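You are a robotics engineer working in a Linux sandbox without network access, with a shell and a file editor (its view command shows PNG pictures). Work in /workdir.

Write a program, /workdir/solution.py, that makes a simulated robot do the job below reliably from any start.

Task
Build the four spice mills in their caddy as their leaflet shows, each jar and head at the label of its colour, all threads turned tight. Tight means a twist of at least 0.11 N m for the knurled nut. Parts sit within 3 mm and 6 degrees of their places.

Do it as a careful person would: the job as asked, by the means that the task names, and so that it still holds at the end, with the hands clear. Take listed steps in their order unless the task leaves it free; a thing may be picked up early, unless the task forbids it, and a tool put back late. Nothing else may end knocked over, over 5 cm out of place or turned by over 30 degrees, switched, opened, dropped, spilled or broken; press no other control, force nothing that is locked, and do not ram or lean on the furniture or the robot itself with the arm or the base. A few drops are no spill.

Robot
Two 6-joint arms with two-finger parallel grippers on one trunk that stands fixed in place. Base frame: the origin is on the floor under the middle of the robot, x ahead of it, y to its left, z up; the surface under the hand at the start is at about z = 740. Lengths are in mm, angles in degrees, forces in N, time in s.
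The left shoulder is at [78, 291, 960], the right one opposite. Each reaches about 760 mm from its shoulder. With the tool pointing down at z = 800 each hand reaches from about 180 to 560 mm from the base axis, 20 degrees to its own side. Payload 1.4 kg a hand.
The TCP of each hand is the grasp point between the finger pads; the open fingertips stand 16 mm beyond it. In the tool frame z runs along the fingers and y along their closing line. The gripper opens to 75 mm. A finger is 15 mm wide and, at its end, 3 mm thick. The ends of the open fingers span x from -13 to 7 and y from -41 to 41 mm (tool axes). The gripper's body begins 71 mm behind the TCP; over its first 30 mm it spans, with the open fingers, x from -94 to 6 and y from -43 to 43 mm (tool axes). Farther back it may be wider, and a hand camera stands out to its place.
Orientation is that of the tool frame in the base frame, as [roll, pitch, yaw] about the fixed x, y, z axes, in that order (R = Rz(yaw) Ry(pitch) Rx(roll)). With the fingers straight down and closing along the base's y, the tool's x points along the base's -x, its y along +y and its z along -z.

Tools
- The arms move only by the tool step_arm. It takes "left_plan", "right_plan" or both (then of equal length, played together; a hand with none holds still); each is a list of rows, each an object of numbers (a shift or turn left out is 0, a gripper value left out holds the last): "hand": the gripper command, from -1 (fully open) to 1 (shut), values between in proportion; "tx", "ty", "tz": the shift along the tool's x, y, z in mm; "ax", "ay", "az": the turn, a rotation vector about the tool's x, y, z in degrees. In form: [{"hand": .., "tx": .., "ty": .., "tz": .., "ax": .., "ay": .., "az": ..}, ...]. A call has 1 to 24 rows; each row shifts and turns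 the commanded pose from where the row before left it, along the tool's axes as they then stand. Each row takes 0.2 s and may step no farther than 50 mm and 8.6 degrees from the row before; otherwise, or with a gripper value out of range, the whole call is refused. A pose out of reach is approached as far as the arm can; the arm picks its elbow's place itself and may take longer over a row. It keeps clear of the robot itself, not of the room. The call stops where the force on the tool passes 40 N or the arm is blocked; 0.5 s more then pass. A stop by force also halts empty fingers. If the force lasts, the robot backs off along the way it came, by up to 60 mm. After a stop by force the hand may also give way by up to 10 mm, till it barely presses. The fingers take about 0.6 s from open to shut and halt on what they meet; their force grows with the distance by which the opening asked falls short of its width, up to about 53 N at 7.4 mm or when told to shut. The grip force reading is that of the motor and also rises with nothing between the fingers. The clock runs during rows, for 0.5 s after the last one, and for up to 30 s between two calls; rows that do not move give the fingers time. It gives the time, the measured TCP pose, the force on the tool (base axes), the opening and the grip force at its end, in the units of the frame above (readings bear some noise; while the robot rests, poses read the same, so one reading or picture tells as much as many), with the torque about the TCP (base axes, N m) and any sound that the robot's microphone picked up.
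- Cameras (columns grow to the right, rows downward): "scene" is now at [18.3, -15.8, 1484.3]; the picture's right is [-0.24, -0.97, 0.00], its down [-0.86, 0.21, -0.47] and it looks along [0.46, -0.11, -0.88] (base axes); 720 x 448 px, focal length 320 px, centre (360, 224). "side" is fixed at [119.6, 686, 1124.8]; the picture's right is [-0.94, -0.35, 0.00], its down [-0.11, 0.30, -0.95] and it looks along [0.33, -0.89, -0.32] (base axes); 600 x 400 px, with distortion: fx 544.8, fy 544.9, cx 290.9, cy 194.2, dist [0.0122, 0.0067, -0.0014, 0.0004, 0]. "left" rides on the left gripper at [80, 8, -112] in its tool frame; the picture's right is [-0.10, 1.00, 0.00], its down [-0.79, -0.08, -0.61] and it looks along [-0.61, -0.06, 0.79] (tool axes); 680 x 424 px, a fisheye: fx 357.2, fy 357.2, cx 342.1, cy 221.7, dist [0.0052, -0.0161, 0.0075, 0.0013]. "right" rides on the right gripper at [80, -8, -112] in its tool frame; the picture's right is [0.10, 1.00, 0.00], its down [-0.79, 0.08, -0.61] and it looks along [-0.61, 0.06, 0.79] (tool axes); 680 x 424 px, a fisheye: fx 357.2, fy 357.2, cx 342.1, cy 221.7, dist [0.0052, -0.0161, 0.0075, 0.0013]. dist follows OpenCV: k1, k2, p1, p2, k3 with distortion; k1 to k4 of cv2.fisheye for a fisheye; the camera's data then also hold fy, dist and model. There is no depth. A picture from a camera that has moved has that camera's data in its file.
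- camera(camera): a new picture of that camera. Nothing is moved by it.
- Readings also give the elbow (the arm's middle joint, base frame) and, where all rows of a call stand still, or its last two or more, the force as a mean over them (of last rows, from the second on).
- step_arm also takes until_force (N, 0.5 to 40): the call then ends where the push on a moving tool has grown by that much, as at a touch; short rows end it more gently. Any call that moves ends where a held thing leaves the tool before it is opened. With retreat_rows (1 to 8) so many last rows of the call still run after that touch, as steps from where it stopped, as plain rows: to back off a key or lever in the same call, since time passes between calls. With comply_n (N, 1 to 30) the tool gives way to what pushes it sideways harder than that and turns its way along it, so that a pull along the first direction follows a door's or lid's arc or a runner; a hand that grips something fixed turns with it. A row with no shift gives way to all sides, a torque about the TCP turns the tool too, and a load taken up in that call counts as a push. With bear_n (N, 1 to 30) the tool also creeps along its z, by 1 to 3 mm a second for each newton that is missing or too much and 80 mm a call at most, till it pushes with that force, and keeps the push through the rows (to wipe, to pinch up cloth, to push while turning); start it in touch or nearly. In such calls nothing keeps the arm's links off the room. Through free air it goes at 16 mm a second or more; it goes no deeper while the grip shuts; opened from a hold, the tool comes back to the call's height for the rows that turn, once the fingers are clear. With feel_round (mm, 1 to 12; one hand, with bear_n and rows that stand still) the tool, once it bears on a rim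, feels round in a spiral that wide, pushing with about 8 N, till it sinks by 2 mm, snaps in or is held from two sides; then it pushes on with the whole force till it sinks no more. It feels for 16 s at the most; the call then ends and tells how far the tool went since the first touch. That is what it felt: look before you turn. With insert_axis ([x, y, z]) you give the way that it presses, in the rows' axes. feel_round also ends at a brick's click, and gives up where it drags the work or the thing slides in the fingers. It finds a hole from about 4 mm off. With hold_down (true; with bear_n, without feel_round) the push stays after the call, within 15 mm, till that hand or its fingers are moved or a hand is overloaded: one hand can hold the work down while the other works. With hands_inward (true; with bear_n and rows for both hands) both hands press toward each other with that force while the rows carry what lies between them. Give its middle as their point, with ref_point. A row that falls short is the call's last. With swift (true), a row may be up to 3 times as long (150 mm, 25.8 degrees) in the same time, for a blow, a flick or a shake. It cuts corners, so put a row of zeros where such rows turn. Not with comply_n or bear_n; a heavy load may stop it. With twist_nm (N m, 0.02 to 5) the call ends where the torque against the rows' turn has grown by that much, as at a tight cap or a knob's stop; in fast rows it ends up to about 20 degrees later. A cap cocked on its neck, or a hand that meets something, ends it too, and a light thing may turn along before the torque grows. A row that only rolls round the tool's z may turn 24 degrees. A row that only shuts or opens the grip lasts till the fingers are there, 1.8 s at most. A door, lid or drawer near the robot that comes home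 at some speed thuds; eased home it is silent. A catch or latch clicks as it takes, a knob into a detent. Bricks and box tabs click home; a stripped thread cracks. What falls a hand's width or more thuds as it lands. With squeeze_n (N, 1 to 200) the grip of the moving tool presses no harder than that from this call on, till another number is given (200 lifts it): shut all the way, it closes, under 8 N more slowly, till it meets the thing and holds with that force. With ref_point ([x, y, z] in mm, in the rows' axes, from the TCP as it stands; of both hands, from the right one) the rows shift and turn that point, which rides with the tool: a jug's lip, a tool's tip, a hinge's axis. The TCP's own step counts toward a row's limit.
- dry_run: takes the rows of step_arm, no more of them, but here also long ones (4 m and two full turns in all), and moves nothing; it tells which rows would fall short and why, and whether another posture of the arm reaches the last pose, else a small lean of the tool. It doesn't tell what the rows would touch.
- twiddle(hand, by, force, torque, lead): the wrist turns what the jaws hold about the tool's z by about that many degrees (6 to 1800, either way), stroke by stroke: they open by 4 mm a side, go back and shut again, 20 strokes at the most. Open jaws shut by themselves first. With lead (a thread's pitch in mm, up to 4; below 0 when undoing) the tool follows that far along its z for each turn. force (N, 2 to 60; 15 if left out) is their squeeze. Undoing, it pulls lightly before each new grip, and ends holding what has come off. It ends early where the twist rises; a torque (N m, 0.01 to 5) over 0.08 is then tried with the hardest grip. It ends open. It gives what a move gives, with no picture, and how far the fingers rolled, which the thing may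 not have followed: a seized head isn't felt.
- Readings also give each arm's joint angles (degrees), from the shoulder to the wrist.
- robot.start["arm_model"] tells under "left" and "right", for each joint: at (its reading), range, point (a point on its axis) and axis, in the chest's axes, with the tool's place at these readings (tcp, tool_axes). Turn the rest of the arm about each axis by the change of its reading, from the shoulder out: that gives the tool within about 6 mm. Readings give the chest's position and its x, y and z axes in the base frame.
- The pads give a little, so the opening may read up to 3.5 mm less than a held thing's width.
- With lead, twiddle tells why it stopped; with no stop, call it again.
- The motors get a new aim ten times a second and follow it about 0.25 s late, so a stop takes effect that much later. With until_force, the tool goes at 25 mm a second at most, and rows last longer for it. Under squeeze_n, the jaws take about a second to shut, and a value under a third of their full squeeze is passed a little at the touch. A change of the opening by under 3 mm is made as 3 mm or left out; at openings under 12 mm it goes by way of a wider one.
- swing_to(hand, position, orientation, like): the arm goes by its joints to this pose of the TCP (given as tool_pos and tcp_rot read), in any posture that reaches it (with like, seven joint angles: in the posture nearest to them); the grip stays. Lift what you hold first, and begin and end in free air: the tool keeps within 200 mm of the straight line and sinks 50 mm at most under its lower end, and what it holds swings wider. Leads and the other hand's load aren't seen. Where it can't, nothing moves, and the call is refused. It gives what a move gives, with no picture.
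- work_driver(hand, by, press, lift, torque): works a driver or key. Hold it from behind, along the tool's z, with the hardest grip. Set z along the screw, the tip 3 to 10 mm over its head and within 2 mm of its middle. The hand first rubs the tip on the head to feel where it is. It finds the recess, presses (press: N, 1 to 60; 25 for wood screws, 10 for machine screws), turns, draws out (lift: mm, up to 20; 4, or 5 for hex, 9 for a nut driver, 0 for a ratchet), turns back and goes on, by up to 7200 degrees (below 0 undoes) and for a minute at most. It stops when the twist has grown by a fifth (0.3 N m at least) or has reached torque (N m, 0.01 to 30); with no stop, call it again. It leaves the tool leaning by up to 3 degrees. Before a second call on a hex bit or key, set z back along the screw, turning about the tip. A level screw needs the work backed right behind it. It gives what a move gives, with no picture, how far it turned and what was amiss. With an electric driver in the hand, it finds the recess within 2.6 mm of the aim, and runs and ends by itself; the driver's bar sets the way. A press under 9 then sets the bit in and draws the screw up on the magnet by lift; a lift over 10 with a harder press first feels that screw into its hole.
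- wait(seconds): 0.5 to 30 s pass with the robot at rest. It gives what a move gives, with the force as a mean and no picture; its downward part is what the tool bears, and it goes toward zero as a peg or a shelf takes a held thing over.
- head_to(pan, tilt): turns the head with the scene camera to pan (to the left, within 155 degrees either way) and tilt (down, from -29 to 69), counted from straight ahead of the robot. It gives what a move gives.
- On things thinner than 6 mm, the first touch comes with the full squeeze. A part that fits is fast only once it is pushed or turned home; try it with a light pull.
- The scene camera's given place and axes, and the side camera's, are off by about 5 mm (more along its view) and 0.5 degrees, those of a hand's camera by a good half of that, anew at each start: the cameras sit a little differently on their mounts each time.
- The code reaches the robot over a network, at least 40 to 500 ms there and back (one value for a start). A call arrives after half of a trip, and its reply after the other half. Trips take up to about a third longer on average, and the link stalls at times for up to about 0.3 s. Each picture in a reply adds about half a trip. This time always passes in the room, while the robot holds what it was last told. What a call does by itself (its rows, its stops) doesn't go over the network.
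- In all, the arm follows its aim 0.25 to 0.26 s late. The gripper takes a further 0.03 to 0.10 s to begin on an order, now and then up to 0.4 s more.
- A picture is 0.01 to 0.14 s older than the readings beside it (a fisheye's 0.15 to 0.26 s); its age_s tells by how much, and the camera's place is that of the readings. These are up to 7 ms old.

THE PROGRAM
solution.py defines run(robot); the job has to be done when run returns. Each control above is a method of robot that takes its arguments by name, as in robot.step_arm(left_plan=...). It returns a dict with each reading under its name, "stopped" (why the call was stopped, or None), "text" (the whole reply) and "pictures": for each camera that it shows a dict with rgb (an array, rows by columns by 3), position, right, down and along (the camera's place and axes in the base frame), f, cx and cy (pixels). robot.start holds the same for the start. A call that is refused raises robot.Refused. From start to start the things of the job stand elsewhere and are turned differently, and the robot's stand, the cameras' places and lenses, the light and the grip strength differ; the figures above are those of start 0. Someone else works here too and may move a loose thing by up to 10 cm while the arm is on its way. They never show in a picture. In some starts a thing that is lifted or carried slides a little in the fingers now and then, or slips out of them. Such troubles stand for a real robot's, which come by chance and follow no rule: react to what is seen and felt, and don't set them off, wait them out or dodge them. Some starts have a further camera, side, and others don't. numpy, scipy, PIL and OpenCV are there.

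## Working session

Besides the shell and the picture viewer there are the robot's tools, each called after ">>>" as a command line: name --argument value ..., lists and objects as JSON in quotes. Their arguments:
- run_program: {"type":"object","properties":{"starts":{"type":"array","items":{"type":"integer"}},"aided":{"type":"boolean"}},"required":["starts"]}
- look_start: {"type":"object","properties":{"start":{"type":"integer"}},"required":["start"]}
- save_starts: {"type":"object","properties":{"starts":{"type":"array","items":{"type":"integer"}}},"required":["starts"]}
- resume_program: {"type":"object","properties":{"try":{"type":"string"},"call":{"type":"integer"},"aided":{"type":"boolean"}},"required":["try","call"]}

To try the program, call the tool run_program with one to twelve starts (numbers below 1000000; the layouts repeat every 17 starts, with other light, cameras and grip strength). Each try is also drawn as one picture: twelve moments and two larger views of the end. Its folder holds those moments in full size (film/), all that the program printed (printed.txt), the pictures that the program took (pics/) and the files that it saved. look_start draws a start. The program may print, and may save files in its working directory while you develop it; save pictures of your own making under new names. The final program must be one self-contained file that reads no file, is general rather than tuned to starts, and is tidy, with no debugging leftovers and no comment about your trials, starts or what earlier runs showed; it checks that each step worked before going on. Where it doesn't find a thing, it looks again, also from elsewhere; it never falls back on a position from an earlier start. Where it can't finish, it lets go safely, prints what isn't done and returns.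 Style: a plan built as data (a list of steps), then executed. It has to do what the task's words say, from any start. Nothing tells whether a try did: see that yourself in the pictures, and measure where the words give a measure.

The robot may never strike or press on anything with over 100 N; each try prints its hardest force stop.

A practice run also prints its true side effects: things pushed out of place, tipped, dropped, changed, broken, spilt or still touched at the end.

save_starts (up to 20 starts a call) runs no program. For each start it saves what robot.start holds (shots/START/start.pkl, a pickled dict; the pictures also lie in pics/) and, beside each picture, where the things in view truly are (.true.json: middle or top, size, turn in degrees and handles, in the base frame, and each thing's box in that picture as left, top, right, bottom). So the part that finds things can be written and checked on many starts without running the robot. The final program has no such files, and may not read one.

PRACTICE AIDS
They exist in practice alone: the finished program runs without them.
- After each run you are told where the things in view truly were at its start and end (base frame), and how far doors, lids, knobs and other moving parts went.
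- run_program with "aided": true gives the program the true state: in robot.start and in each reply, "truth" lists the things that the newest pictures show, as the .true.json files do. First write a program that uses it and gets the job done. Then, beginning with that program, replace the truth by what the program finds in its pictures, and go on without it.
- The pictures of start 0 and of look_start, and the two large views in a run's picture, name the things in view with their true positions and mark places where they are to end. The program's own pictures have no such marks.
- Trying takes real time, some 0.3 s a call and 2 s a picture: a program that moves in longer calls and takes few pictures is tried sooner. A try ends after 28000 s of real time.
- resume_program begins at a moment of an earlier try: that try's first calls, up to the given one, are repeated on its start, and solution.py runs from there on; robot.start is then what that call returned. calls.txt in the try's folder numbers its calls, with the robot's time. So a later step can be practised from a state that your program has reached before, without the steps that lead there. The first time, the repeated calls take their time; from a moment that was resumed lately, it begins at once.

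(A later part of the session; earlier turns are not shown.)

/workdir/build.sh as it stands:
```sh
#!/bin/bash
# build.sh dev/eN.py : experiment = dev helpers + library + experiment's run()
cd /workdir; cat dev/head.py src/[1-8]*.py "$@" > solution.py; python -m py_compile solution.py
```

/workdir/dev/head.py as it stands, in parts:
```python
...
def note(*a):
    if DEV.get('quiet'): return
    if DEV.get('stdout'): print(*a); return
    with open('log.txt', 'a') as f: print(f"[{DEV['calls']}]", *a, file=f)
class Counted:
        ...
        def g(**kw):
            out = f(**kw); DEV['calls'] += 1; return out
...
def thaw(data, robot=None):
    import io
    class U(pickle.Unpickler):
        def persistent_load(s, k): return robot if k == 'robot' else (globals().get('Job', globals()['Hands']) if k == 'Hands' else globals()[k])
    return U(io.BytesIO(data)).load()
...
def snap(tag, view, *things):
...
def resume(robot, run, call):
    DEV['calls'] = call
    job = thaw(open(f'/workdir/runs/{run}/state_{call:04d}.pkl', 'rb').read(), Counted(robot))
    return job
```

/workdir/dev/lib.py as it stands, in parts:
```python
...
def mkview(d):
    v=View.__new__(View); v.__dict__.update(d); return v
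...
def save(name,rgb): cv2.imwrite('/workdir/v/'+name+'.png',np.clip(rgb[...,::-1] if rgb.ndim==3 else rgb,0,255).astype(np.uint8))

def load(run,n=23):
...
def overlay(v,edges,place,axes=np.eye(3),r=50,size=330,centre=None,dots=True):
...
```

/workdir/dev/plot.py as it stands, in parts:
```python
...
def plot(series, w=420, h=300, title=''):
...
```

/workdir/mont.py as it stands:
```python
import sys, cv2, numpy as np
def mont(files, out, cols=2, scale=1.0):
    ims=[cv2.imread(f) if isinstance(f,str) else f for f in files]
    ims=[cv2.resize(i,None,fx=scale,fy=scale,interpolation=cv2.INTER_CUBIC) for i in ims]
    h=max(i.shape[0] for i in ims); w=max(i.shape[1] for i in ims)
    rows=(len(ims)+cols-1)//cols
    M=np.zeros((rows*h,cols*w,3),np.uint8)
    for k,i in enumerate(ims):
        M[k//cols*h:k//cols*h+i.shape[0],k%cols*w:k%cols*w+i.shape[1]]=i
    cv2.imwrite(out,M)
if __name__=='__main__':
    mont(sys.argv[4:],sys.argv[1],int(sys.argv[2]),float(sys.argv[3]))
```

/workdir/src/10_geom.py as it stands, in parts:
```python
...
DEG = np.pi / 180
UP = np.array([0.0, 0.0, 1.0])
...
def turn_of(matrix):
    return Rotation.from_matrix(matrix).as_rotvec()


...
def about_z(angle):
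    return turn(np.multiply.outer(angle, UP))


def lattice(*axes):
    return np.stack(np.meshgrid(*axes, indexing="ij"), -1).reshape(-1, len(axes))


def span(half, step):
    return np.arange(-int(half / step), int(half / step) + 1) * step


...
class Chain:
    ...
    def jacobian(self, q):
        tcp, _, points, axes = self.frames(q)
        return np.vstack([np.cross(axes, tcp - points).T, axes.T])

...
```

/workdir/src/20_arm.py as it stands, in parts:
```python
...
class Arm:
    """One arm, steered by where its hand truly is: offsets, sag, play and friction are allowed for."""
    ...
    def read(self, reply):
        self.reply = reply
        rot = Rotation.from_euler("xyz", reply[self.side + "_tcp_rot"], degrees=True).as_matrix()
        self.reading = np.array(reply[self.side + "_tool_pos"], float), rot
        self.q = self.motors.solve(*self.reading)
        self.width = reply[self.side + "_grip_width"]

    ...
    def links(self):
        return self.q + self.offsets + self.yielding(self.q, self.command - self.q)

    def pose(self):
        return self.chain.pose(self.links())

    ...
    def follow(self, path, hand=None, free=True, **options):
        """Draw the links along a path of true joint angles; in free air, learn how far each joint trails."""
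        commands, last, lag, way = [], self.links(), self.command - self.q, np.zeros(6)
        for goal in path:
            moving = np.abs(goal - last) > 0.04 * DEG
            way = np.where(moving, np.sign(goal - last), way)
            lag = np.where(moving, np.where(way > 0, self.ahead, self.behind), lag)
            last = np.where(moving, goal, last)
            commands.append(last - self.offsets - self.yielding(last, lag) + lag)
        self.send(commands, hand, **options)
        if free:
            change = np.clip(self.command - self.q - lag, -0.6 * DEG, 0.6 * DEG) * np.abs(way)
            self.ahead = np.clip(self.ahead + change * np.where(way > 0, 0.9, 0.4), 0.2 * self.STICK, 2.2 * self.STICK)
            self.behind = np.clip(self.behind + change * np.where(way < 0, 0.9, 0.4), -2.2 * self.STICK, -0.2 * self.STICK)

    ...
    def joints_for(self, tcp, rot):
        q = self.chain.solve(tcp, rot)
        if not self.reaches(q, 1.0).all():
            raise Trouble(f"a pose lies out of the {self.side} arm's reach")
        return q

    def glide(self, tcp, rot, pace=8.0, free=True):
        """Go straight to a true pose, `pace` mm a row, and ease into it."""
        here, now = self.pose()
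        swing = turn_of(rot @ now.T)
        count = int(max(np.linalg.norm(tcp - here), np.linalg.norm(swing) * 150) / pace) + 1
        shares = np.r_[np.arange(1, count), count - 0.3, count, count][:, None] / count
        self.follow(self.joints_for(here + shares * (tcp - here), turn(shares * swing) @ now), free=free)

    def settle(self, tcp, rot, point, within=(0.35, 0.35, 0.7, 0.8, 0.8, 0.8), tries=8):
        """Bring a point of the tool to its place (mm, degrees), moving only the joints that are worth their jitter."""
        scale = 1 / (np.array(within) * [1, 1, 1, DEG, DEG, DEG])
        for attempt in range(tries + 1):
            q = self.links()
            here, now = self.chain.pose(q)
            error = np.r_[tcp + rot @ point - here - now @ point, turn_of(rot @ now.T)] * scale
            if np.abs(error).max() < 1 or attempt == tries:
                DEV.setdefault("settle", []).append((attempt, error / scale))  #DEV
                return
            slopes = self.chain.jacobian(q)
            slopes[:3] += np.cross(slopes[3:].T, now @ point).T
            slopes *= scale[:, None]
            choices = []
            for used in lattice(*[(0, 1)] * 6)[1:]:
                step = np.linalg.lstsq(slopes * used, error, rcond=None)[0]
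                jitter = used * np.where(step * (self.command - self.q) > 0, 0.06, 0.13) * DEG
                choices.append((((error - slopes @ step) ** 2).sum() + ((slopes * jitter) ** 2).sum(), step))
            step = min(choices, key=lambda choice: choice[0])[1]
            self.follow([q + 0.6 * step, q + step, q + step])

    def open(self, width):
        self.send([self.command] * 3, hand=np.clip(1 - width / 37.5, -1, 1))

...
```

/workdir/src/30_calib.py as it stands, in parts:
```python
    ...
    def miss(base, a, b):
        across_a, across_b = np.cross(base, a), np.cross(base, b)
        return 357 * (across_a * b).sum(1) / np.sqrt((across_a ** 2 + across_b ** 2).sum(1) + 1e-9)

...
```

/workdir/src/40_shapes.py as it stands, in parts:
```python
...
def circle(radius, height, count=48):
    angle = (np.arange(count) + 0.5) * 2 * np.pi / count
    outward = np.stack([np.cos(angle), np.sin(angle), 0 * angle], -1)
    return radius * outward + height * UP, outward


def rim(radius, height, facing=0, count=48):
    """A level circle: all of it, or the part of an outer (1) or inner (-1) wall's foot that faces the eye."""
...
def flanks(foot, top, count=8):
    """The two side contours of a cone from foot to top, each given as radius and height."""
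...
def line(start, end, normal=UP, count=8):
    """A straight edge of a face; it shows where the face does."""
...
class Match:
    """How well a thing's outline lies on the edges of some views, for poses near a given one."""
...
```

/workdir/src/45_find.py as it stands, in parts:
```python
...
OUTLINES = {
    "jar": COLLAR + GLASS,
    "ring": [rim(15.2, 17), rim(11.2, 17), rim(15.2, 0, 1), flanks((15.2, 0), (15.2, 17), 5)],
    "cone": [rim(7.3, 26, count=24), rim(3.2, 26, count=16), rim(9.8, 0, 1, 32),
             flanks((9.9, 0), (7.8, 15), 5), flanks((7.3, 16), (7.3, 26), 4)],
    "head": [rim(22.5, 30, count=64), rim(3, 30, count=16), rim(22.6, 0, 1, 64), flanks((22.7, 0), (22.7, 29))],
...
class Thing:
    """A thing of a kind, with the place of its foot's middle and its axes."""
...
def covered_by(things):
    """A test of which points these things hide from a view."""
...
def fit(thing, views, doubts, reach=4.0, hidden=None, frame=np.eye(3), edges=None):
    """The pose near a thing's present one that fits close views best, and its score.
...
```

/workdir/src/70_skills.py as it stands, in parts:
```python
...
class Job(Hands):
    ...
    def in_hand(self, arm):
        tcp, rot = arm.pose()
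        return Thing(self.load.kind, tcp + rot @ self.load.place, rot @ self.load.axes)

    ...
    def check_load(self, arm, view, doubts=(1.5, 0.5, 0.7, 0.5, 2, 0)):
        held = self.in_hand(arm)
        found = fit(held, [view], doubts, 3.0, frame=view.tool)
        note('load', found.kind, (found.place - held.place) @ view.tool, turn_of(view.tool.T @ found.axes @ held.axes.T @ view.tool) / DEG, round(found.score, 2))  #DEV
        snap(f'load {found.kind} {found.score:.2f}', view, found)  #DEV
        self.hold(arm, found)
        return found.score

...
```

>>> resume_program --try "013_start0" --call 180

```text
start 0: the program ran to its end; ended at 648 s after 221 calls; force stops 0; side effects: sm cone4 is still touched; picture: runs/018_start0/film.png
truly, at the start (base frame, mm): sea salt mill jar middle [302.0, 121.0, 800.0], turned 19.0 degrees; grinding ring middle [317.0, -74.0, 748.0], turned 53.0 degrees; grinding cone middle [381.0, 158.0, 753.0], turned 89.0 degrees; blue mill head middle [507.0, -449.0, 755.0], turned 173.0 degrees; pink salt mill jar middle [440.0, 61.0, 800.0], turned 29.0 degrees; grinding ring middle [293.0, -205.0, 748.0], turned 17.0 degrees; grinding cone middle [387.0, -94.0, 753.0], turned -2.0 degrees; red mill head middle [327.0, -434.0, 755.0], turned -162.0 degrees; pepper mill jar middle [486.0, 155.0, 800.0], turned 94.0 degrees; grinding ring middle [366.0, -200.0, 748.0], turned -107.0 degrees; grinding cone middle [383.0, -154.0, 753.0], turned -85.0 degrees; black mill head middle [300.0, -509.0, 755.0], turned -161.0 degrees; dill seed mill jar middle [315.0, 30.0, 800.0], turned -5.0 degrees; grinding ring middle [351.0, -328.0, 748.0], turned 72.0 degrees; grinding cone middle [345.0, -263.0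, 753.0], turned -92.0 degrees; green mill head middle [433.0, -404.0, 755.0], turned -177.0 degrees
truly, at the end (base frame, mm): sea salt mill jar middle [302.0, 121.0, 800.0], turned 19.0 degrees; grinding ring middle [317.0, -74.0, 748.0], turned 53.0 degrees; grinding cone middle [381.0, 158.0, 753.0], turned 89.0 degrees; blue mill head middle [507.0, -449.0, 755.0], turned 173.0 degrees; pink salt mill jar middle [440.0, 61.0, 800.0], turned 29.0 degrees; grinding ring middle [293.0, -205.0, 748.0], turned 17.0 degrees; grinding cone middle [387.0, -94.0, 753.0], turned -2.0 degrees; red mill head middle [327.0, -434.0, 755.0], turned -162.0 degrees; pepper mill jar middle [486.0, 155.0, 800.0], turned 94.0 degrees; grinding ring middle [366.0, -200.0, 748.0], turned -107.0 degrees; grinding cone middle [383.0, -154.0, 753.0], turned -85.0 degrees; black mill head middle [300.0, -509.0, 755.0], turned -161.0 degrees; dill seed mill jar middle [476.0, -293.0, 812.0], turned -90.0 degrees; grinding ring middle [475.0, -294.0, 845.0], turned 35.0 degrees; grinding cone middle [475.0, -290.0, 915.0], turned -101.0 degrees; green mill head middle [433.0, -404.0, 755.0], turned -177.0 degrees
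```

```bash
cd /workdir && cat dev/plot.py; cat > dev/fr1.py <<'E'
from lib import *
T=pickle.load(open('/workdir/runs/018_start0/trace.pkl','rb'))
C=np.array([t[0] for t in T])/DEG; Q=np.array([t[1] for t in T])/DEG; M=np.array([t[2] for t in T])
im=np.full((900,1500,3),255,np.uint8)
for j in range(6):
    x0,y0=(j%3)*500+250,(j//3)*450+225
    cv2.line(im,(x0-240,y0),(x0+240,y0),(200,200,200)); cv2.line(im,(x0,y0-220),(x0,y0+220),(200,200,200))
    for a in (-2,-1,1,2): cv2.line(im,(x0+a*85,y0-5),(x0+a*85,y0+5),(0,0,0))
    for a in (-.5,.5): cv2.line(im,(x0-5,y0+int(a*300)),(x0+5,y0+int(a*300)),(0,0,0))
    for k in range(1,len(T)):
        u=C[k,j]-Q[k-1,j]; d=Q[k,j]-Q[k-1,j]; rev=abs(C[k,j]-C[k-1,j])>.45
        cv2.circle(im,(int(x0+u*85),int(y0-d*300)),3,[(255,0,0),(0,160,0),(0,0,255)][M[k]],1 if rev else -1)
save('a',im)
E
cd dev; python fr1.py
```

```text
import numpy as np, cv2
def plot(series, w=420, h=300, title=''):
    im=np.full((h,w,3),255,np.uint8); P=np.vstack([np.c_[s[0],s[1]] for s in series]); lo=np.nanmin(P,0); hi=np.nanmax(P,0); hi=np.where(hi>lo,hi,lo+1)
    f=lambda x,y:(int(40+(x-lo[0])/(hi[0]-lo[0])*(w-50)),int(h-20-(y-lo[1])/(hi[1]-lo[1])*(h-40)))
    for t in np.linspace(lo[1],hi[1],5):
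        cv2.line(im,f(lo[0],t),f(hi[0],t),(225,225,225)); cv2.putText(im,f'{t:.2f}',(0,f(lo[0],t)[1]),0,.35,(0,0,0))
    for t in np.linspace(lo[0],hi[0],5): cv2.putText(im,f'{t:.1f}',(f(t,0)[0]-15,h-5),0,.35,(0,0,0))
    for s,c in zip(series,[(255,0,0),(0,0,255),(0,150,0),(200,0,200),(0,150,200),(0,0,0)]*4):
        pts=[f(x,y) for x,y in zip(s[0],s[1]) if np.isfinite(x+y)]
        if len(s)<3: cv2.polylines(im,[np.array(pts)],False,c,1,cv2.LINE_AA)
        for p in pts: cv2.circle(im,p,1,c,-1)
    cv2.putText(im,title,(50,12),0,.45,(0,0,0)); return im
```

View /workdir/v/a.png

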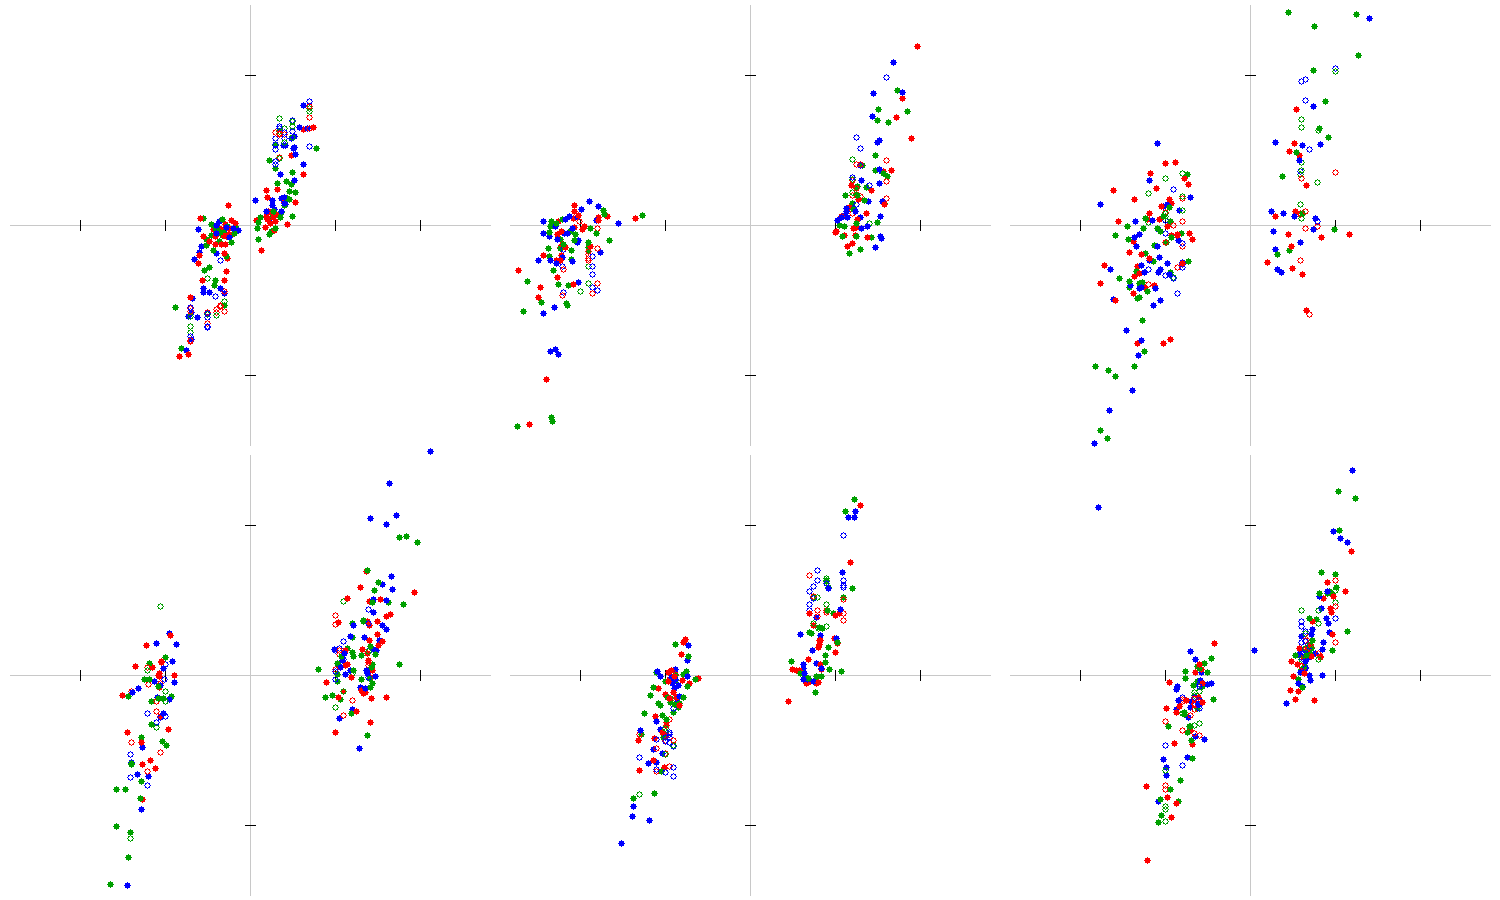

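```bash
cd /workdir/dev && cat > fr2.py <<'E'
from lib import *
T=pickle.load(open('/workdir/runs/018_start0/trace.pkl','rb'))
C=np.array([t[0] for t in T])/DEG; Q=np.array([t[1] for t in T])/DEG; L=C-Q
dQ=np.diff(Q,axis=0); dL=np.diff(L,axis=0); dC=np.diff(C,axis=0)
for j in range(6):
    s=np.sign(L[1:,j]); s0=np.sign(L[:-1,j])
    X=np.c_[dL,np.where(s==s0,dC[:,j],0)]; X[:,j]=s-s0
    w=np.linalg.lstsq(X,dQ[:,j],rcond=None)[0]; print(j,w,dQ[:,j].std().round(3),(dQ[:,j]-X@w).std().round(3))
k=np.arange(60,130)
save('a',np.vstack([np.hstack([plot([(k,Q[k,j]-Q[0,j]),(k,C[k,j]-Q[0,j])],750,300,f'J{j+1}') for j in r]) for r in ((0,1),(2,3),(4,5))]))
E
python fr2.py
```

```text
0 [ 0.14 -0.   -0.    0.   -0.02 -0.    0.6 ] 0.21 0.083
1 [ 0.05  0.08  0.02 -0.04  0.02 -0.    0.58] 0.191 0.137
2 [-0.05  0.06  0.05  0.01 -0.    0.01  0.49] 0.282 0.232
3 [ 0.05 -0.05 -0.01  0.06  0.01  0.02  0.71] 0.221 0.161
4 [-0.06 -0.01 -0.01 -0.01  0.13 -0.01  0.64] 0.214 0.115
5 [ 0.04 -0.01  0.02 -0.    0.    0.08  0.83] 0.21 0.126
```

View /workdir/v/a.png

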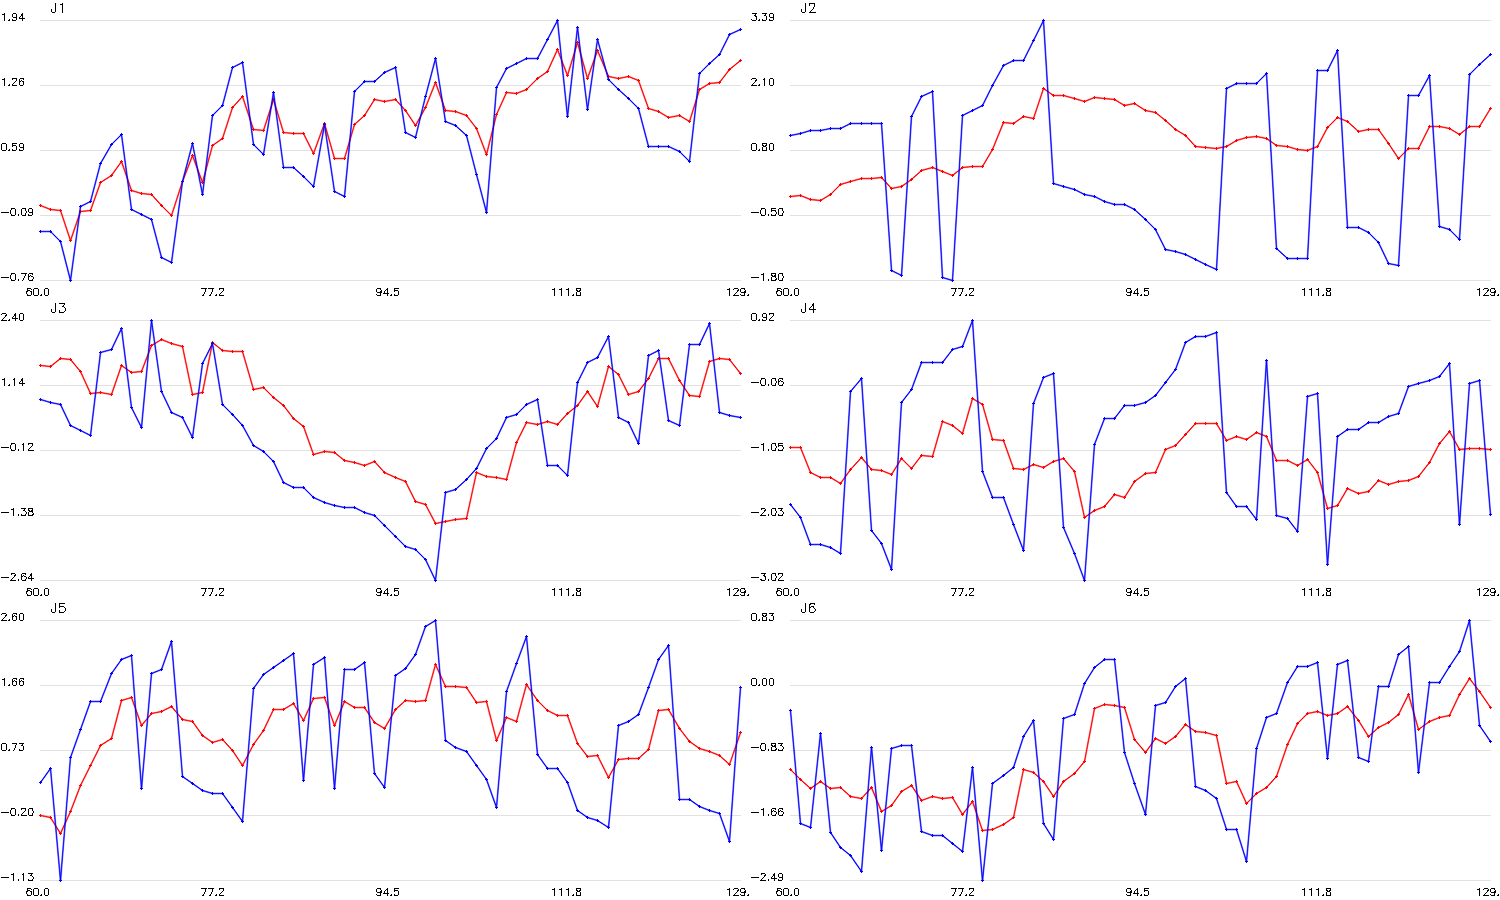

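```bash
cd /workdir
python - <<'E'
p='/workdir/src/20_arm.py'; s=open(p).read()
a=s.index('    def settle('); b=s.index('    def open(')
s=s[:a]+'''    def miss(self, place, rot, point):
        """How far a point of the tool is from a place (mm), and the tool from some axes (degrees)."""
        here, now = self.pose()
        return np.r_[place - here - now @ point, turn_of(rot @ now.T) / DEG]

    def steer(self, place, rot, point, free=True, pace=1.2):
        """One short move of a point of the tool to a place, by only those joints that are worth their jitter."""
        q, scale = self.links(), 1 / np.array([0.5, 0.5, 1.0, 1.2, 1.2, 2.0])
        error = self.miss(place, rot, point)
        slopes = self.chain.jacobian(q)
        slopes[:3] += np.cross(slopes[3:].T, self.pose()[1] @ point).T
        slopes[3:] /= DEG
        slopes, wanted, choices = slopes * scale[:, None], error * scale, []
        for used in lattice(*[(0, 1)] * 6)[1:]:
            step = np.linalg.lstsq(slopes * used, wanted, rcond=None)[0]
            jitter = used * np.where(step * (self.command - self.q) > 0, 0.08, 0.17) * DEG
            choices.append((((wanted - slopes @ step) ** 2).sum() + ((slopes * jitter) ** 2).sum(), step))
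        step = min(choices, key=lambda choice: choice[0])[1]
        count = int(np.linalg.norm(error[:3]) / pace) + 2
        self.follow(q + step * np.minimum(np.arange(1, count + 2) / count, 1)[:, None], free=free)

    def settle(self, place, rot, point, within=(0.7, 0.7, 1.2, 1.5, 1.5, 2.5), tries=4):
        for _ in range(tries):
            if (np.abs(self.miss(place, rot, point)) < within).all():
                break
            self.steer(place, rot, point)

'''+s[b:]
s=s.replace('''            moving = np.abs(goal - last) > 0.04 * DEG
''','''            moving = np.abs(goal - last) > 0.03 * DEG
''')
open(p,'w').write(s)
E
cat > dev/e15.py <<'E'
def state_line(arm):
    r = arm.reply; s = arm.side
    return f"F{np.array(r[s + '_ft_force'])} Mz{r[s + '_moment'][2]} w{arm.width}"
def run(robot):
    job = resume(robot, '014_start0', 269)
    arm = job.arms['right']; jar = [t for t in job.room.things if t.kind == 'jar' and t.colour == 'green'][0]
    head = Thing('head', jar.place + 83 * UP)
    rot = arm.pose()[1]; P = job.load.place
    def look(tag):
        view = arm.look()
        job.check_load(arm, view, (.5, .3, .5, .3, 1, 0))
        h = fit(head, [view], (1, 1, .2, 0, 0, 0), 3, covered_by([job.in_hand(arm)]))
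        snap(tag, view, job.in_hand(arm), h)
        note('   seen', tag, job.in_hand(arm).place - h.place - 30 * UP, 'head', h.place - head.place)
        return h.place + 30 * UP
    for k, off in enumerate([4, 3, 3, 2.2, 2.2, 1.5, 1.5, 0.8, 0]):
        seat = look('hover'); P = job.load.place
        d = off * np.array([np.cos(k * 2.4), np.sin(k * 2.4), 0])
        arm.settle(seat + d + 10 * UP, rot, P, (.5, .5, 1, 2, 2, 2), 5)
        note('offset', off, d, job.in_hand(arm).place - seat)
        for rise in (6, 3, 0):
            arm.steer(seat + d + rise * UP, rot, P, free=False)
            note('   down', rise, job.in_hand(arm).place - seat, state_line(arm))
        look('down')
        def arc(a, b, rise):
            rots = about_z(np.r_[np.linspace(a, b, int(abs(a - b) / 5) + 2)[1:], b] * DEG) @ rot
            arm.follow(arm.joints_for(seat + d + rise * UP - rots @ P, rots), free=False)
            note('   turn', b, job.in_hand(arm).place - seat, state_line(arm))
        arc(0, -45, 0); arc(-45, -90, 0)
        look('turned')
        arc(-90, 30, 4)
        arm.glide(seat + 13 * UP - about_z(30 * DEG) @ rot @ P, about_z(30 * DEG) @ rot, 2, free=False)
        note('   up', job.in_hand(arm).place - seat, state_line(arm))
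        arc(30, 0, 13)
E
./build.sh dev/e15.py
```

```text
(no output)
```

>>> resume_program --try "014_start0" --call 269

```text
start 0: the program ran to its end; ended at 738 s after 144 calls; force stops 0; side effects: sm nut2 is still touched; picture: runs/019_start0/film.png
truly, at the start (base frame, mm): sea salt mill jar middle [302.0, 121.0, 800.0], turned 19.0 degrees; grinding ring middle [317.0, -74.0, 748.0], turned 53.0 degrees; grinding cone middle [381.0, 158.0, 753.0], turned 89.0 degrees; blue mill head middle [507.0, -449.0, 755.0], turned 173.0 degrees; pink salt mill jar middle [440.0, 61.0, 800.0], turned 29.0 degrees; grinding ring middle [293.0, -205.0, 748.0], turned 17.0 degrees; grinding cone middle [387.0, -94.0, 753.0], turned -2.0 degrees; red mill head middle [327.0, -434.0, 755.0], turned -162.0 degrees; pepper mill jar middle [486.0, 155.0, 800.0], turned 94.0 degrees; grinding ring middle [366.0, -200.0, 748.0], turned -107.0 degrees; grinding cone middle [383.0, -154.0, 753.0], turned -85.0 degrees; black mill head middle [300.0, -509.0, 755.0], turned -161.0 degrees; dill seed mill jar middle [315.0, 30.0, 800.0], turned -5.0 degrees; grinding ring middle [351.0, -328.0, 748.0], turned 72.0 degrees; grinding cone middle [345.0, -263.0, 753.0], turned -92.0 degrees; green mill head middle [433.0, -404.0, 755.0], turned -177.0 degrees
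truly, at the end (base frame, mm): sea salt mill jar middle [302.0, 121.0, 800.0], turned 19.0 degrees; grinding ring middle [317.0, -74.0, 748.0], turned 53.0 degrees; grinding cone middle [381.0, 158.0, 753.0], turned 89.0 degrees; blue mill head middle [465.0, -486.0, 755.0], turned 174.0 degrees; pink salt mill jar middle [440.0, 61.0, 800.0], turned 29.0 degrees; grinding ring middle [293.0, -205.0, 748.0], turned 17.0 degrees; grinding cone middle [387.0, -94.0, 753.0], turned -2.0 degrees; red mill head middle [327.0, -434.0, 755.0], turned -162.0 degrees; pepper mill jar middle [486.0, 155.0, 800.0], turned 94.0 degrees; grinding ring middle [366.0, -200.0, 748.0], turned -107.0 degrees; grinding cone middle [383.0, -154.0, 753.0], turned -85.0 degrees; black mill head middle [300.0, -509.0, 755.0], turned -161.0 degrees; dill seed mill jar middle [475.0, -294.0, 812.0], turned -88.0 degrees; green mill head middle [475.0, -293.0, 850.0], turned -160.0 degrees; knurled nut middle [267.0, -281.0, 746.0], turned 119.0 degrees; knurled nut middle [475.0, -293.0, 886.0], turned -119.0 degrees
```

```bash
cd /workdir && grep -v "load nut" runs/019_start0/log.txt
```

```text
[270]    seen hover [ 0.55  0.33 10.1 ] head [ 0.09  0.03 -0.  ]
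[272] offset 4 [4. 0. 0.] [3.67 0.3  9.71]
[273]    down 6 [3.1  0.07 5.69] F[-3.7  0.  -0.3] Mz-0.02 w21.0
[274]    down 3 [3.29 0.32 5.42] F[-3.6  0.   0.7] Mz0.03 w21.0
[275]    down 0 [3.58 0.44 5.24] F[-3.2 -0.2  1.4] Mz0.01 w21.0
[276]    seen down [3.29 0.77 5.22] head [ 0.44 -0.16  0.01]
[277]    turn -45 [ 2.89 -1.06  6.13] F[ 2.7 -0.2 -0.1] Mz0.04 w21.0
[278]    turn -90 [ 1.27 -0.04  5.36] F[2.6 0.  0.3] Mz0.03 w21.0
[279]    seen turned [-1.62  0.19  5.1 ] head [ 2.94 -0.24  0.01]
[281]    turn 30 [ 1.26 -0.96  4.99] F[-1.5 -0.4  1. ] Mz-0.02 w21.0
[282]    up [-0.9   0.23 13.4 ] F[ 3.8  0.5 -0.9] Mz0.01 w21.0
[283]    turn 0 [ 1.85 -0.61 15.67] F[2.8 0.3 0.3] Mz0.06 w21.0
[284]    seen hover [ 1.15  1.07 15.79] head [ 0.78 -1.48 -0.02]
[287] offset 3 [-2.21  2.03  0.  ] [-2.02  2.38 10.91]
[288]    down 6 [-2.36  1.59  5.1 ] F[-1.  -0.2  3.1] Mz0.05 w21.0
[289]    down 3 [-2.23  1.38  4.91] F[-1.3  0.   1.9] Mz0.07 w21.0
[290]    down 0 [-2.08  1.35  4.41] F[-1.9  0.4  4.1] Mz0.02 w21.0
[291]    seen down [-0.31  0.01  4.33] head [-0.9  -0.07 -0.02]
[292]    turn -45 [-0.59  0.53  5.41] F[ 3.7 -0.2  1.7] Mz0.1 w21.0
[293]    turn -90 [-0.14  0.76  4.95] F[2.2 1.  0.8] Mz0.09 w21.0
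[294]    seen turned [-0.12 -0.51  4.8 ] head [ 0.81 -0.26  0.01]
[296]    turn 30 [-1.74  0.72  4.53] F[-3.3 -1.2 -0.5] Mz-0.02 w21.0
[297]    up [-1.7  -0.59 10.57] F[-3.1  0.3 -1. ] Mz-0.05 w21.0
[298]    turn 0 [-2.98  0.09 12.22] F[ 3.8 -0.1 -0.7] Mz0.04 w21.0
[299]    seen hover [-2.07 -0.28 12.3 ] head [-0.07 -0.99 -0.04]
[304] offset 3 [ 0.26 -2.99  0.  ] [-0.06 -2.65  8.92]
[305]    down 6 [ 1.32 -3.06  8.09] F[ 3.8 -0.2 -0.3] Mz-0.04 w21.0
[306]    down 3 [ 0.76 -2.56  5.45] F[-0.4  0.9  6.1] Mz0.02 w21.0
[307]    down 0 [ 0.83 -2.77  5.04] F[-3.7  0.   5.4] Mz-0.01 w21.0
[308]    seen down [ 0.31 -2.96  5.01] head [ 0.48 -0.69 -0.01]
[309]    turn -45 [ 0.59 -4.88  5.79] F[2.7 0.2 1.7] Mz0.05 w21.0
[310]    turn -90 [ 0.36 -4.7   5.87] F[ 3.1 -1.   1.6] Mz0.04 w21.0
[311]    seen turned [-0.8  -5.15  5.62] head [ 1.06 -0.55  0.03]
[313]    turn 30 [ 0.27 -3.03  5.21] F[-3.2 -0.4 -1. ] Mz-0.02 w21.0
[314]    up [ 0.49 -0.93 12.17] F[ 1.2 -0.7 -1.8] Mz-0.01 w21.0
[315]    turn 0 [ 0.49 -4.49 13.66] F[ 3.6 -0.1 -0.3] Mz0.04 w21.0
[316]    seen hover [-0.6  -5.38 13.69] head [1.1  0.03 0.01]
[321] offset 2.2 [1.34 1.75 0.  ] [ 1.65  1.65 10.42]
[322]    down 6 [1.86 1.98 6.2 ] F[-1.1 -0.5  1.4] Mz-0.04 w21.0
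[323]    down 3 [1.85 1.63 5.24] F[-0.2  0.7  2.8] Mz-0.03 w21.0
[324]    down 0 [1.9  1.58 4.91] F[-1.9  0.7  3.8] Mz-0.01 w21.0
[325]    seen down [2.92 2.39 4.89] head [ 0.1  -0.73 -0.02]
[326]    turn -45 [ 3.94 -0.43  5.67] F[ 3.2 -1.   0.2] Mz0.06 w21.0
[327]    turn -90 [ 5.07 -0.93  5.83] F[4.1 0.4 0.4] Mz0.01 w21.0
[328]    seen turned [ 5.05 -0.66  5.77] head [ 1.15 -0.23  0.01]
[330]    turn 30 [0.9  2.31 5.14] F[-4.2 -0.3 -0.4] Mz-0.03 w21.0
[331]    up [ 0.2  -1.23 14.29] F[ 0.3  0.2 -1.7] Mz0.01 w21.0
[332]    turn 0 [ 3.28 -0.15 15.87] F[ 3.8 -0.2 -0.8] Mz0.03 w21.0
[333]    seen hover [ 4.23  0.94 15.89] head [ 0.09 -1.   -0.02]
[335] offset 2.2 [-2.17 -0.38  0.  ] [-2.58 -0.21 10.02]
[336]    down 6 [-0.52  1.16  9.19] F[ 3.2  0.5 -0.2] Mz-0.06 w21.0
[337]    down 3 [0.08 0.17 5.03] F[2.4 0.2 0.1] Mz0.01 w21.0
[338]    down 0 [-0.24  0.1   4.93] F[2.  1.1 0.2] Mz-0.04 w21.0
[339]    seen down [-0.18 -0.08  4.87] head [ 0.08 -0.77 -0.01]
[340]    turn -45 [ 0.74 -0.31  5.09] F[ 3.   0.3 -1.1] Mz0.05 w21.0
[341]    turn -90 [ 0.89 -1.76  5.19] F[ 3.1  1.3 -0.1] Mz0.03 w21.0
[342]    seen turned [ 0.56 -1.09  4.98] head [ 0.4  -1.75 -0.01]
[344]    turn 30 [-1.3   0.73  6.45] F[-2.3  0.2 -0.5] Mz0.0 w21.0
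[345]    up [-0.61 -0.61 14.21] F[-2.8 -0.1 -1.6] Mz-0.02 w21.0
[346]    turn 0 [-0.26 -1.34 16.69] F[ 4.  -0.1 -0.2] Mz0.04 w21.0
[347]    seen hover [ 0.25 -2.03 16.74] head [-0.42 -0.24 -0.02]
[352] offset 1.5 [ 1.27 -0.8   0.  ] [ 0.75 -1.69  7.45]
[353]    down 6 [ 1.62 -0.42  7.44] F[-0.7  0.7  1.4] Mz-0.02 w21.0
[354]    down 3 [ 1.23 -0.94  4.57] F[-2.3 -0.6  2.3] Mz-0.01 w21.0
[355]    down 0 [ 1.03 -0.4   4.34] F[-1.6 -0.4  2.9] Mz0.09 w21.0
[356]    seen down [-0.46  0.5   4.39] head [ 1.19 -1.03 -0.01]
[357]    turn -45 [ 1.46 -1.25  4.9 ] F[3.2 0.8 2.6] Mz0.06 w21.0
[358]    turn -90 [ 1.92 -1.5   4.47] F[4.4 0.9 0.9] Mz0.05 w21.0
[359]    seen turned [-0.32  0.13  4.28] head [ 1.85 -1.94  0.03]
[361]    turn 30 [-0.46 -0.14  5.21] F[-3.6 -0.9 -0.9] Mz-0.02 w21.0
[362]    up [-1.53 -0.5  12.66] F[ 1.1 -0.4 -2.1] Mz0.03 w21.0
[363]    turn 0 [ 0.4  -0.68 12.6 ] F[3.8 0.4 0.2] Mz0.06 w21.0
[364]    seen hover [-0.72  1.13 12.67] head [ 0.76 -1.98 -0.02]
[369] offset 1.5 [-0.39  1.45  0.  ] [-1.09  1.43 10.41]
[370]    down 6 [-0.93  0.86  6.27] F[ 3.9  0.  -0.2] Mz0.04 w21.0
[371]    down 3 [-1.26  1.03  4.91] F[4.2 0.6 1.4] Mz0.03 w21.0
[372]    down 0 [-0.9   1.19  4.13] F[-1.4 -0.1  4.7] Mz0.05 w21.0
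[373]    seen down [-0.09  0.54  4.27] head [ 0.06 -1.08 -0.01]
[374]    turn -45 [0.27 0.59 4.77] F[ 3.4 -0.1  1.8] Mz0.04 w21.0
[375]    turn -90 [-0.02  0.    4.67] F[4.1 0.6 1.7] Mz0.08 w21.0
[376]    seen turned [-0.23 -0.12  4.44] head [ 0.93 -1.89  0.03]
[378]    turn 30 [-2.08  2.5   5.63] F[-2.6 -0.7 -0.5] Mz-0.02 w21.0
[379]    up [-2.45 -0.26 12.07] F[-4.  0. -2.] Mz-0.02 w21.0
[380]    turn 0 [-2.19  2.11 11.49] F[4.  0.3 0.9] Mz0.02 w21.0
[381]    seen hover [-1.08  1.58 11.6 ] head [-0.34 -1.35 -0.02]
[386] offset 0.8 [-0.37 -0.71  0.  ] [-0.08 -0.49  9.75]
[387]    down 6 [-1.74 -0.93  7.18] F[-0.2  0.5  0.7] Mz-0.03 w21.0
[388]    down 3 [ 0.74 -0.82  6.38] F[-0.7  0.7  0.6] Mz0.06 w21.0
[389]    down 0 [ 0.55 -0.99  4.78] F[-1.3 -0.7  3. ] Mz-0.03 w21.0
[390]    seen down [ 0.03 -1.99  4.81] head [ 0.18 -0.25 -0.01]
[391]    turn -45 [ 1.54 -0.78  5.06] F[3.7 0.5 1.9] Mz0.02 w21.0
[392]    turn -90 [ 1.72 -1.91  5.05] F[4.3 0.  0. ] Mz0.02 w21.0
[393]    seen turned [ 0.36 -1.68  4.81] head [ 0.95 -1.59 -0.01]
[395]    turn 30 [-0.39 -0.84  8.19] F[-3.5  0.3 -0.3] Mz-0.04 w21.0
[396]    up [-1.08 -0.39 15.88] F[ 0.7 -0.6 -1.4] Mz-0.02 w21.0
[397]    turn 0 [ 0.5  -0.07 14.4 ] F[ 4.4 -1.4  0.3] Mz0.0 w21.0
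[398]    seen hover [ 0.04 -0.41 14.44] head [ 0.13 -0.94 -0.02]
[402] offset 0 [0. 0. 0.] [-0.23 -0.22  9.99]
[403]    down 6 [0.26 0.61 5.21] F[ 3.1  0.4 -1. ] Mz0.03 w21.0
[404]    down 3 [0.08 0.71 5.1 ] F[4.1 0.2 2.3] Mz-0.02 w21.0
[405]    down 0 [0.76 0.81 4.25] F[-0.2  0.   5.5] Mz-0.02 w21.0
[406]    seen down [0.01 0.21 4.21] head [ 0.88 -0.24  0.01]
[407]    turn -45 [ 1.4  -0.05  4.66] F[2.1 1.6 1.3] Mz0.06 w21.0
[408]    turn -90 [ 0.93 -1.5   4.58] F[2.  0.4 1.4] Mz0.03 w21.0
[409]    seen turned [ 0.48 -1.46  4.35] head [ 0.54 -1.06 -0.01]
[411]    turn 30 [-0.77  1.52  6.34] F[-3.  -0.7 -1. ] Mz0.0 w21.0
[412]    up [-3.06  0.55 11.03] F[-2.6  0.  -1.5] Mz0.01 w21.0
[413]    turn 0 [ 0.23  1.08 13.81] F[3.9 0.5 0.6] Mz0.04 w21.0
```

```bash
cd /workdir
cat >> dev/lib.py <<'E'
def snaps(run,key=''):
    out=[]
    for f in sorted(glob.glob(f'/workdir/runs/{run}/snaps/*{key}*.pkl')):
        d,things=thaw(open(f,'rb').read()); out.append((os.path.basename(f)[:-4],mkview(d),things))
    return out
E
cd dev; python - <<'E'
from lib import *
S=snaps('019_start0'); S=[s for s in S if len(s[2])==2]
I=[]
for k in (1,2,4,22,23,26):
    n,v,(nut,h)=S[k]; im=overlay(v,OUTLINES['head'],h.place,r=85,size=560,centre=h.place+25*UP); cv2.putText(im,n,(3,14),0,.5,(0,255,0)); I.append(im)
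cv2.imwrite('/workdir/v/a.png',np.vstack([np.hstack(I[:3]),np.hstack(I[3:])]))
E
```

```text
(no output)
```

View /workdir/v/a.png

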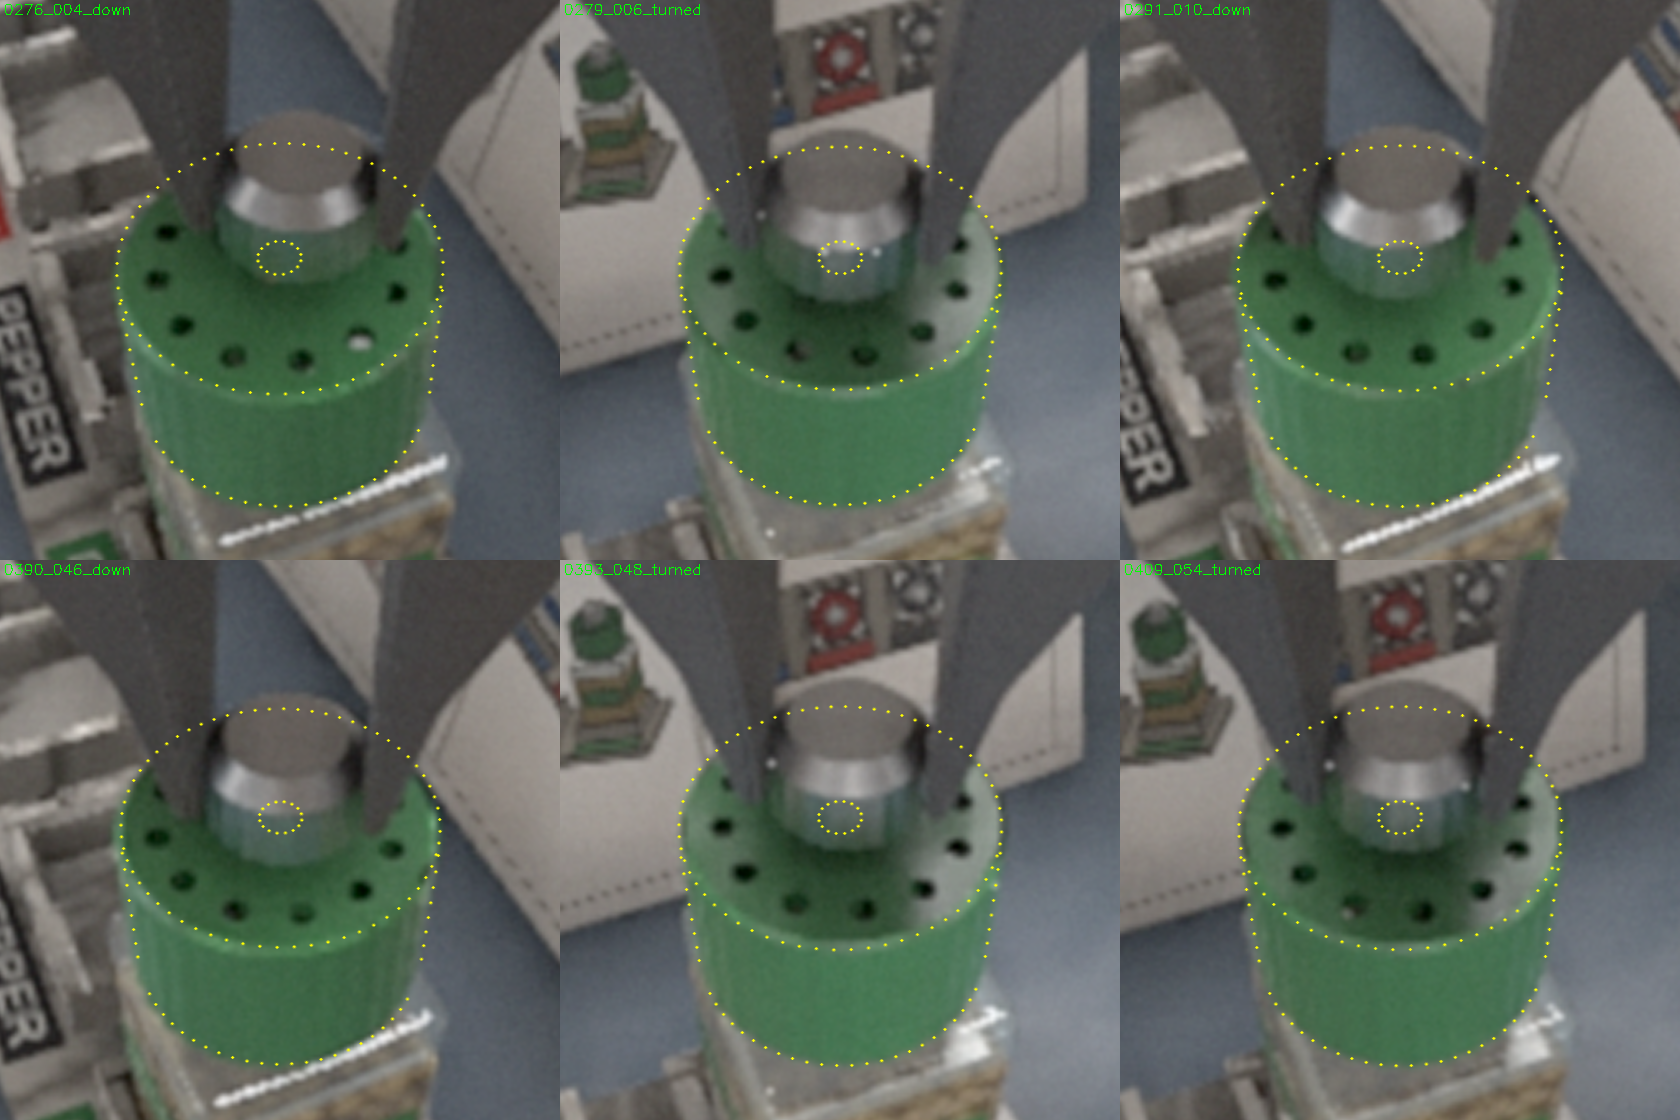

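```bash
cd /workdir/dev; cat > h1.py <<'E'
from lib import *
def holes(R,r,n=8):
    p,o=circle(r,30,n); P=np.concatenate([(p+[R,0,0])@about_z(k*np.pi/6).T for k in range(12)]); T=np.concatenate([np.cross(UP,o)@about_z(k*np.pi/6).T for k in range(12)])
    return lambda eye:(P,T)
S=[(v,t[0],None) for n,v,t in snaps('013_start0','spot_head')+snaps('013_start0','load_head')]+[(v,t[1],covered_by([t[0]])) for n,v,t in snaps('019_start0') if len(t)==2][::3]
def pose(v,h,hid,E):
    m=Match(E,[v],h.place,np.eye(3),None); g=lattice(span(2,.25),span(2,.25),np.arange(0,30,1.)); 
    s=m(h.place+np.c_[g[:,:2],0*g[:,0]]@h.axes.T,h.axes@about_z(g[:,2]*DEG)); b=g[s.argmax()]
    return h.place+h.axes@[b[0],b[1],0],h.axes@about_z(b[2]*DEG),s.max()
for R in (17,17.25,17.5,17.75,18): print(R,[round(np.mean([pose(*s,[holes(R,r)])[2] for s in S]),2) for r in (1.2,1.4,1.6)])
P=[pose(*s,[holes(17.5,1.4)]) for s in S]
print(np.array([p[0]-s[1].place for p,s in zip(P,S)]).T)
def resp(e): return np.mean([Match([e],[s[0]],p[0],p[1],s[2])(p[0][None],p[1])[0] for s,p in zip(S,P)])
rs=np.arange(21,23.6,.25); print('   ',rs)
for f in (1,-1):
    for z in (30,29.5,29,28.5): print(f,z,np.array([resp(rim(r,z,f,64)) for r in rs]))
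for z in (-.5,0,.5,1): print('foot',z,np.array([resp(rim(r,z,1,64)) for r in rs]))
print('flank',np.array([resp(flanks((r,2),(r,27))) for r in rs]))
E
python h1.py
```

```text
17 [1.04, 1.2, 1.26]
17.25 [0.96, 1.09, 1.15]
17.5 [0.82, 0.92, 0.96]
17.75 [0.65, 0.72, 0.76]
18 [0.53, 0.56, 0.59]
[[ 0.25  1.    1.25  0.    0.    0.17  0.18  0.42 -0.25  0.    0.25 -0.25  0.    0.25  0.5   0.5   0.5 ]
 [ 0.    0.   -0.25  0.25  0.    0.31  0.31  0.37  0.    1.25  1.25  0.25  1.25  1.25  1.25  1.5   1.25]
 [-0.   -0.   -0.    0.    0.    0.    0.    0.   -0.    0.    0.   -0.   -0.   -0.   -0.   -0.   -0.  ]]
    [21.   21.25 21.5  21.75 22.   22.25 22.5  22.75 23.   23.25 23.5 ]
1 30 [0.25 0.43 0.69 0.94 1.1  1.1  1.   0.89 0.83 0.88 0.97]
1 29.5 [0.46 0.74 1.03 1.19 1.16 0.98 0.78 0.71 0.78 0.94 1.03]
1 29 [0.82 1.11 1.24 1.16 0.92 0.68 0.61 0.72 0.92 1.05 0.99]
1 28.5 [1.15 1.24 1.1  0.84 0.6  0.56 0.71 0.94 1.07 1.01 0.8 ]
-1 30 [0.51 0.68 0.88 0.99 1.13 1.13 1.21 1.06 0.89 0.66 0.43]
-1 29.5 [0.28 0.44 0.67 0.81 0.97 1.07 1.29 1.36 1.25 1.   0.75]
-1 29 [0.19 0.3  0.44 0.56 0.79 0.92 1.21 1.37 1.34 1.22 1.03]
-1 28.5 [0.13 0.2  0.32 0.44 0.59 0.78 1.06 1.19 1.25 1.23 1.11]
foot -0.5 [0.18 0.35 0.59 0.89 1.19 1.41 1.49 1.41 1.19 0.92 0.67]
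foot 0 [0.1  0.19 0.37 0.62 0.93 1.23 1.44 1.5  1.39 1.15 0.86]
foot 0.5 [0.07 0.11 0.22 0.4  0.66 0.97 1.26 1.45 1.48 1.34 1.09]
foot 1 [0.05 0.07 0.13 0.25 0.44 0.7  1.   1.27 1.43 1.43 1.29]
flank [0.36 0.47 0.56 0.62 0.68 0.7  0.71 0.73 0.72 0.62 0.46]
```

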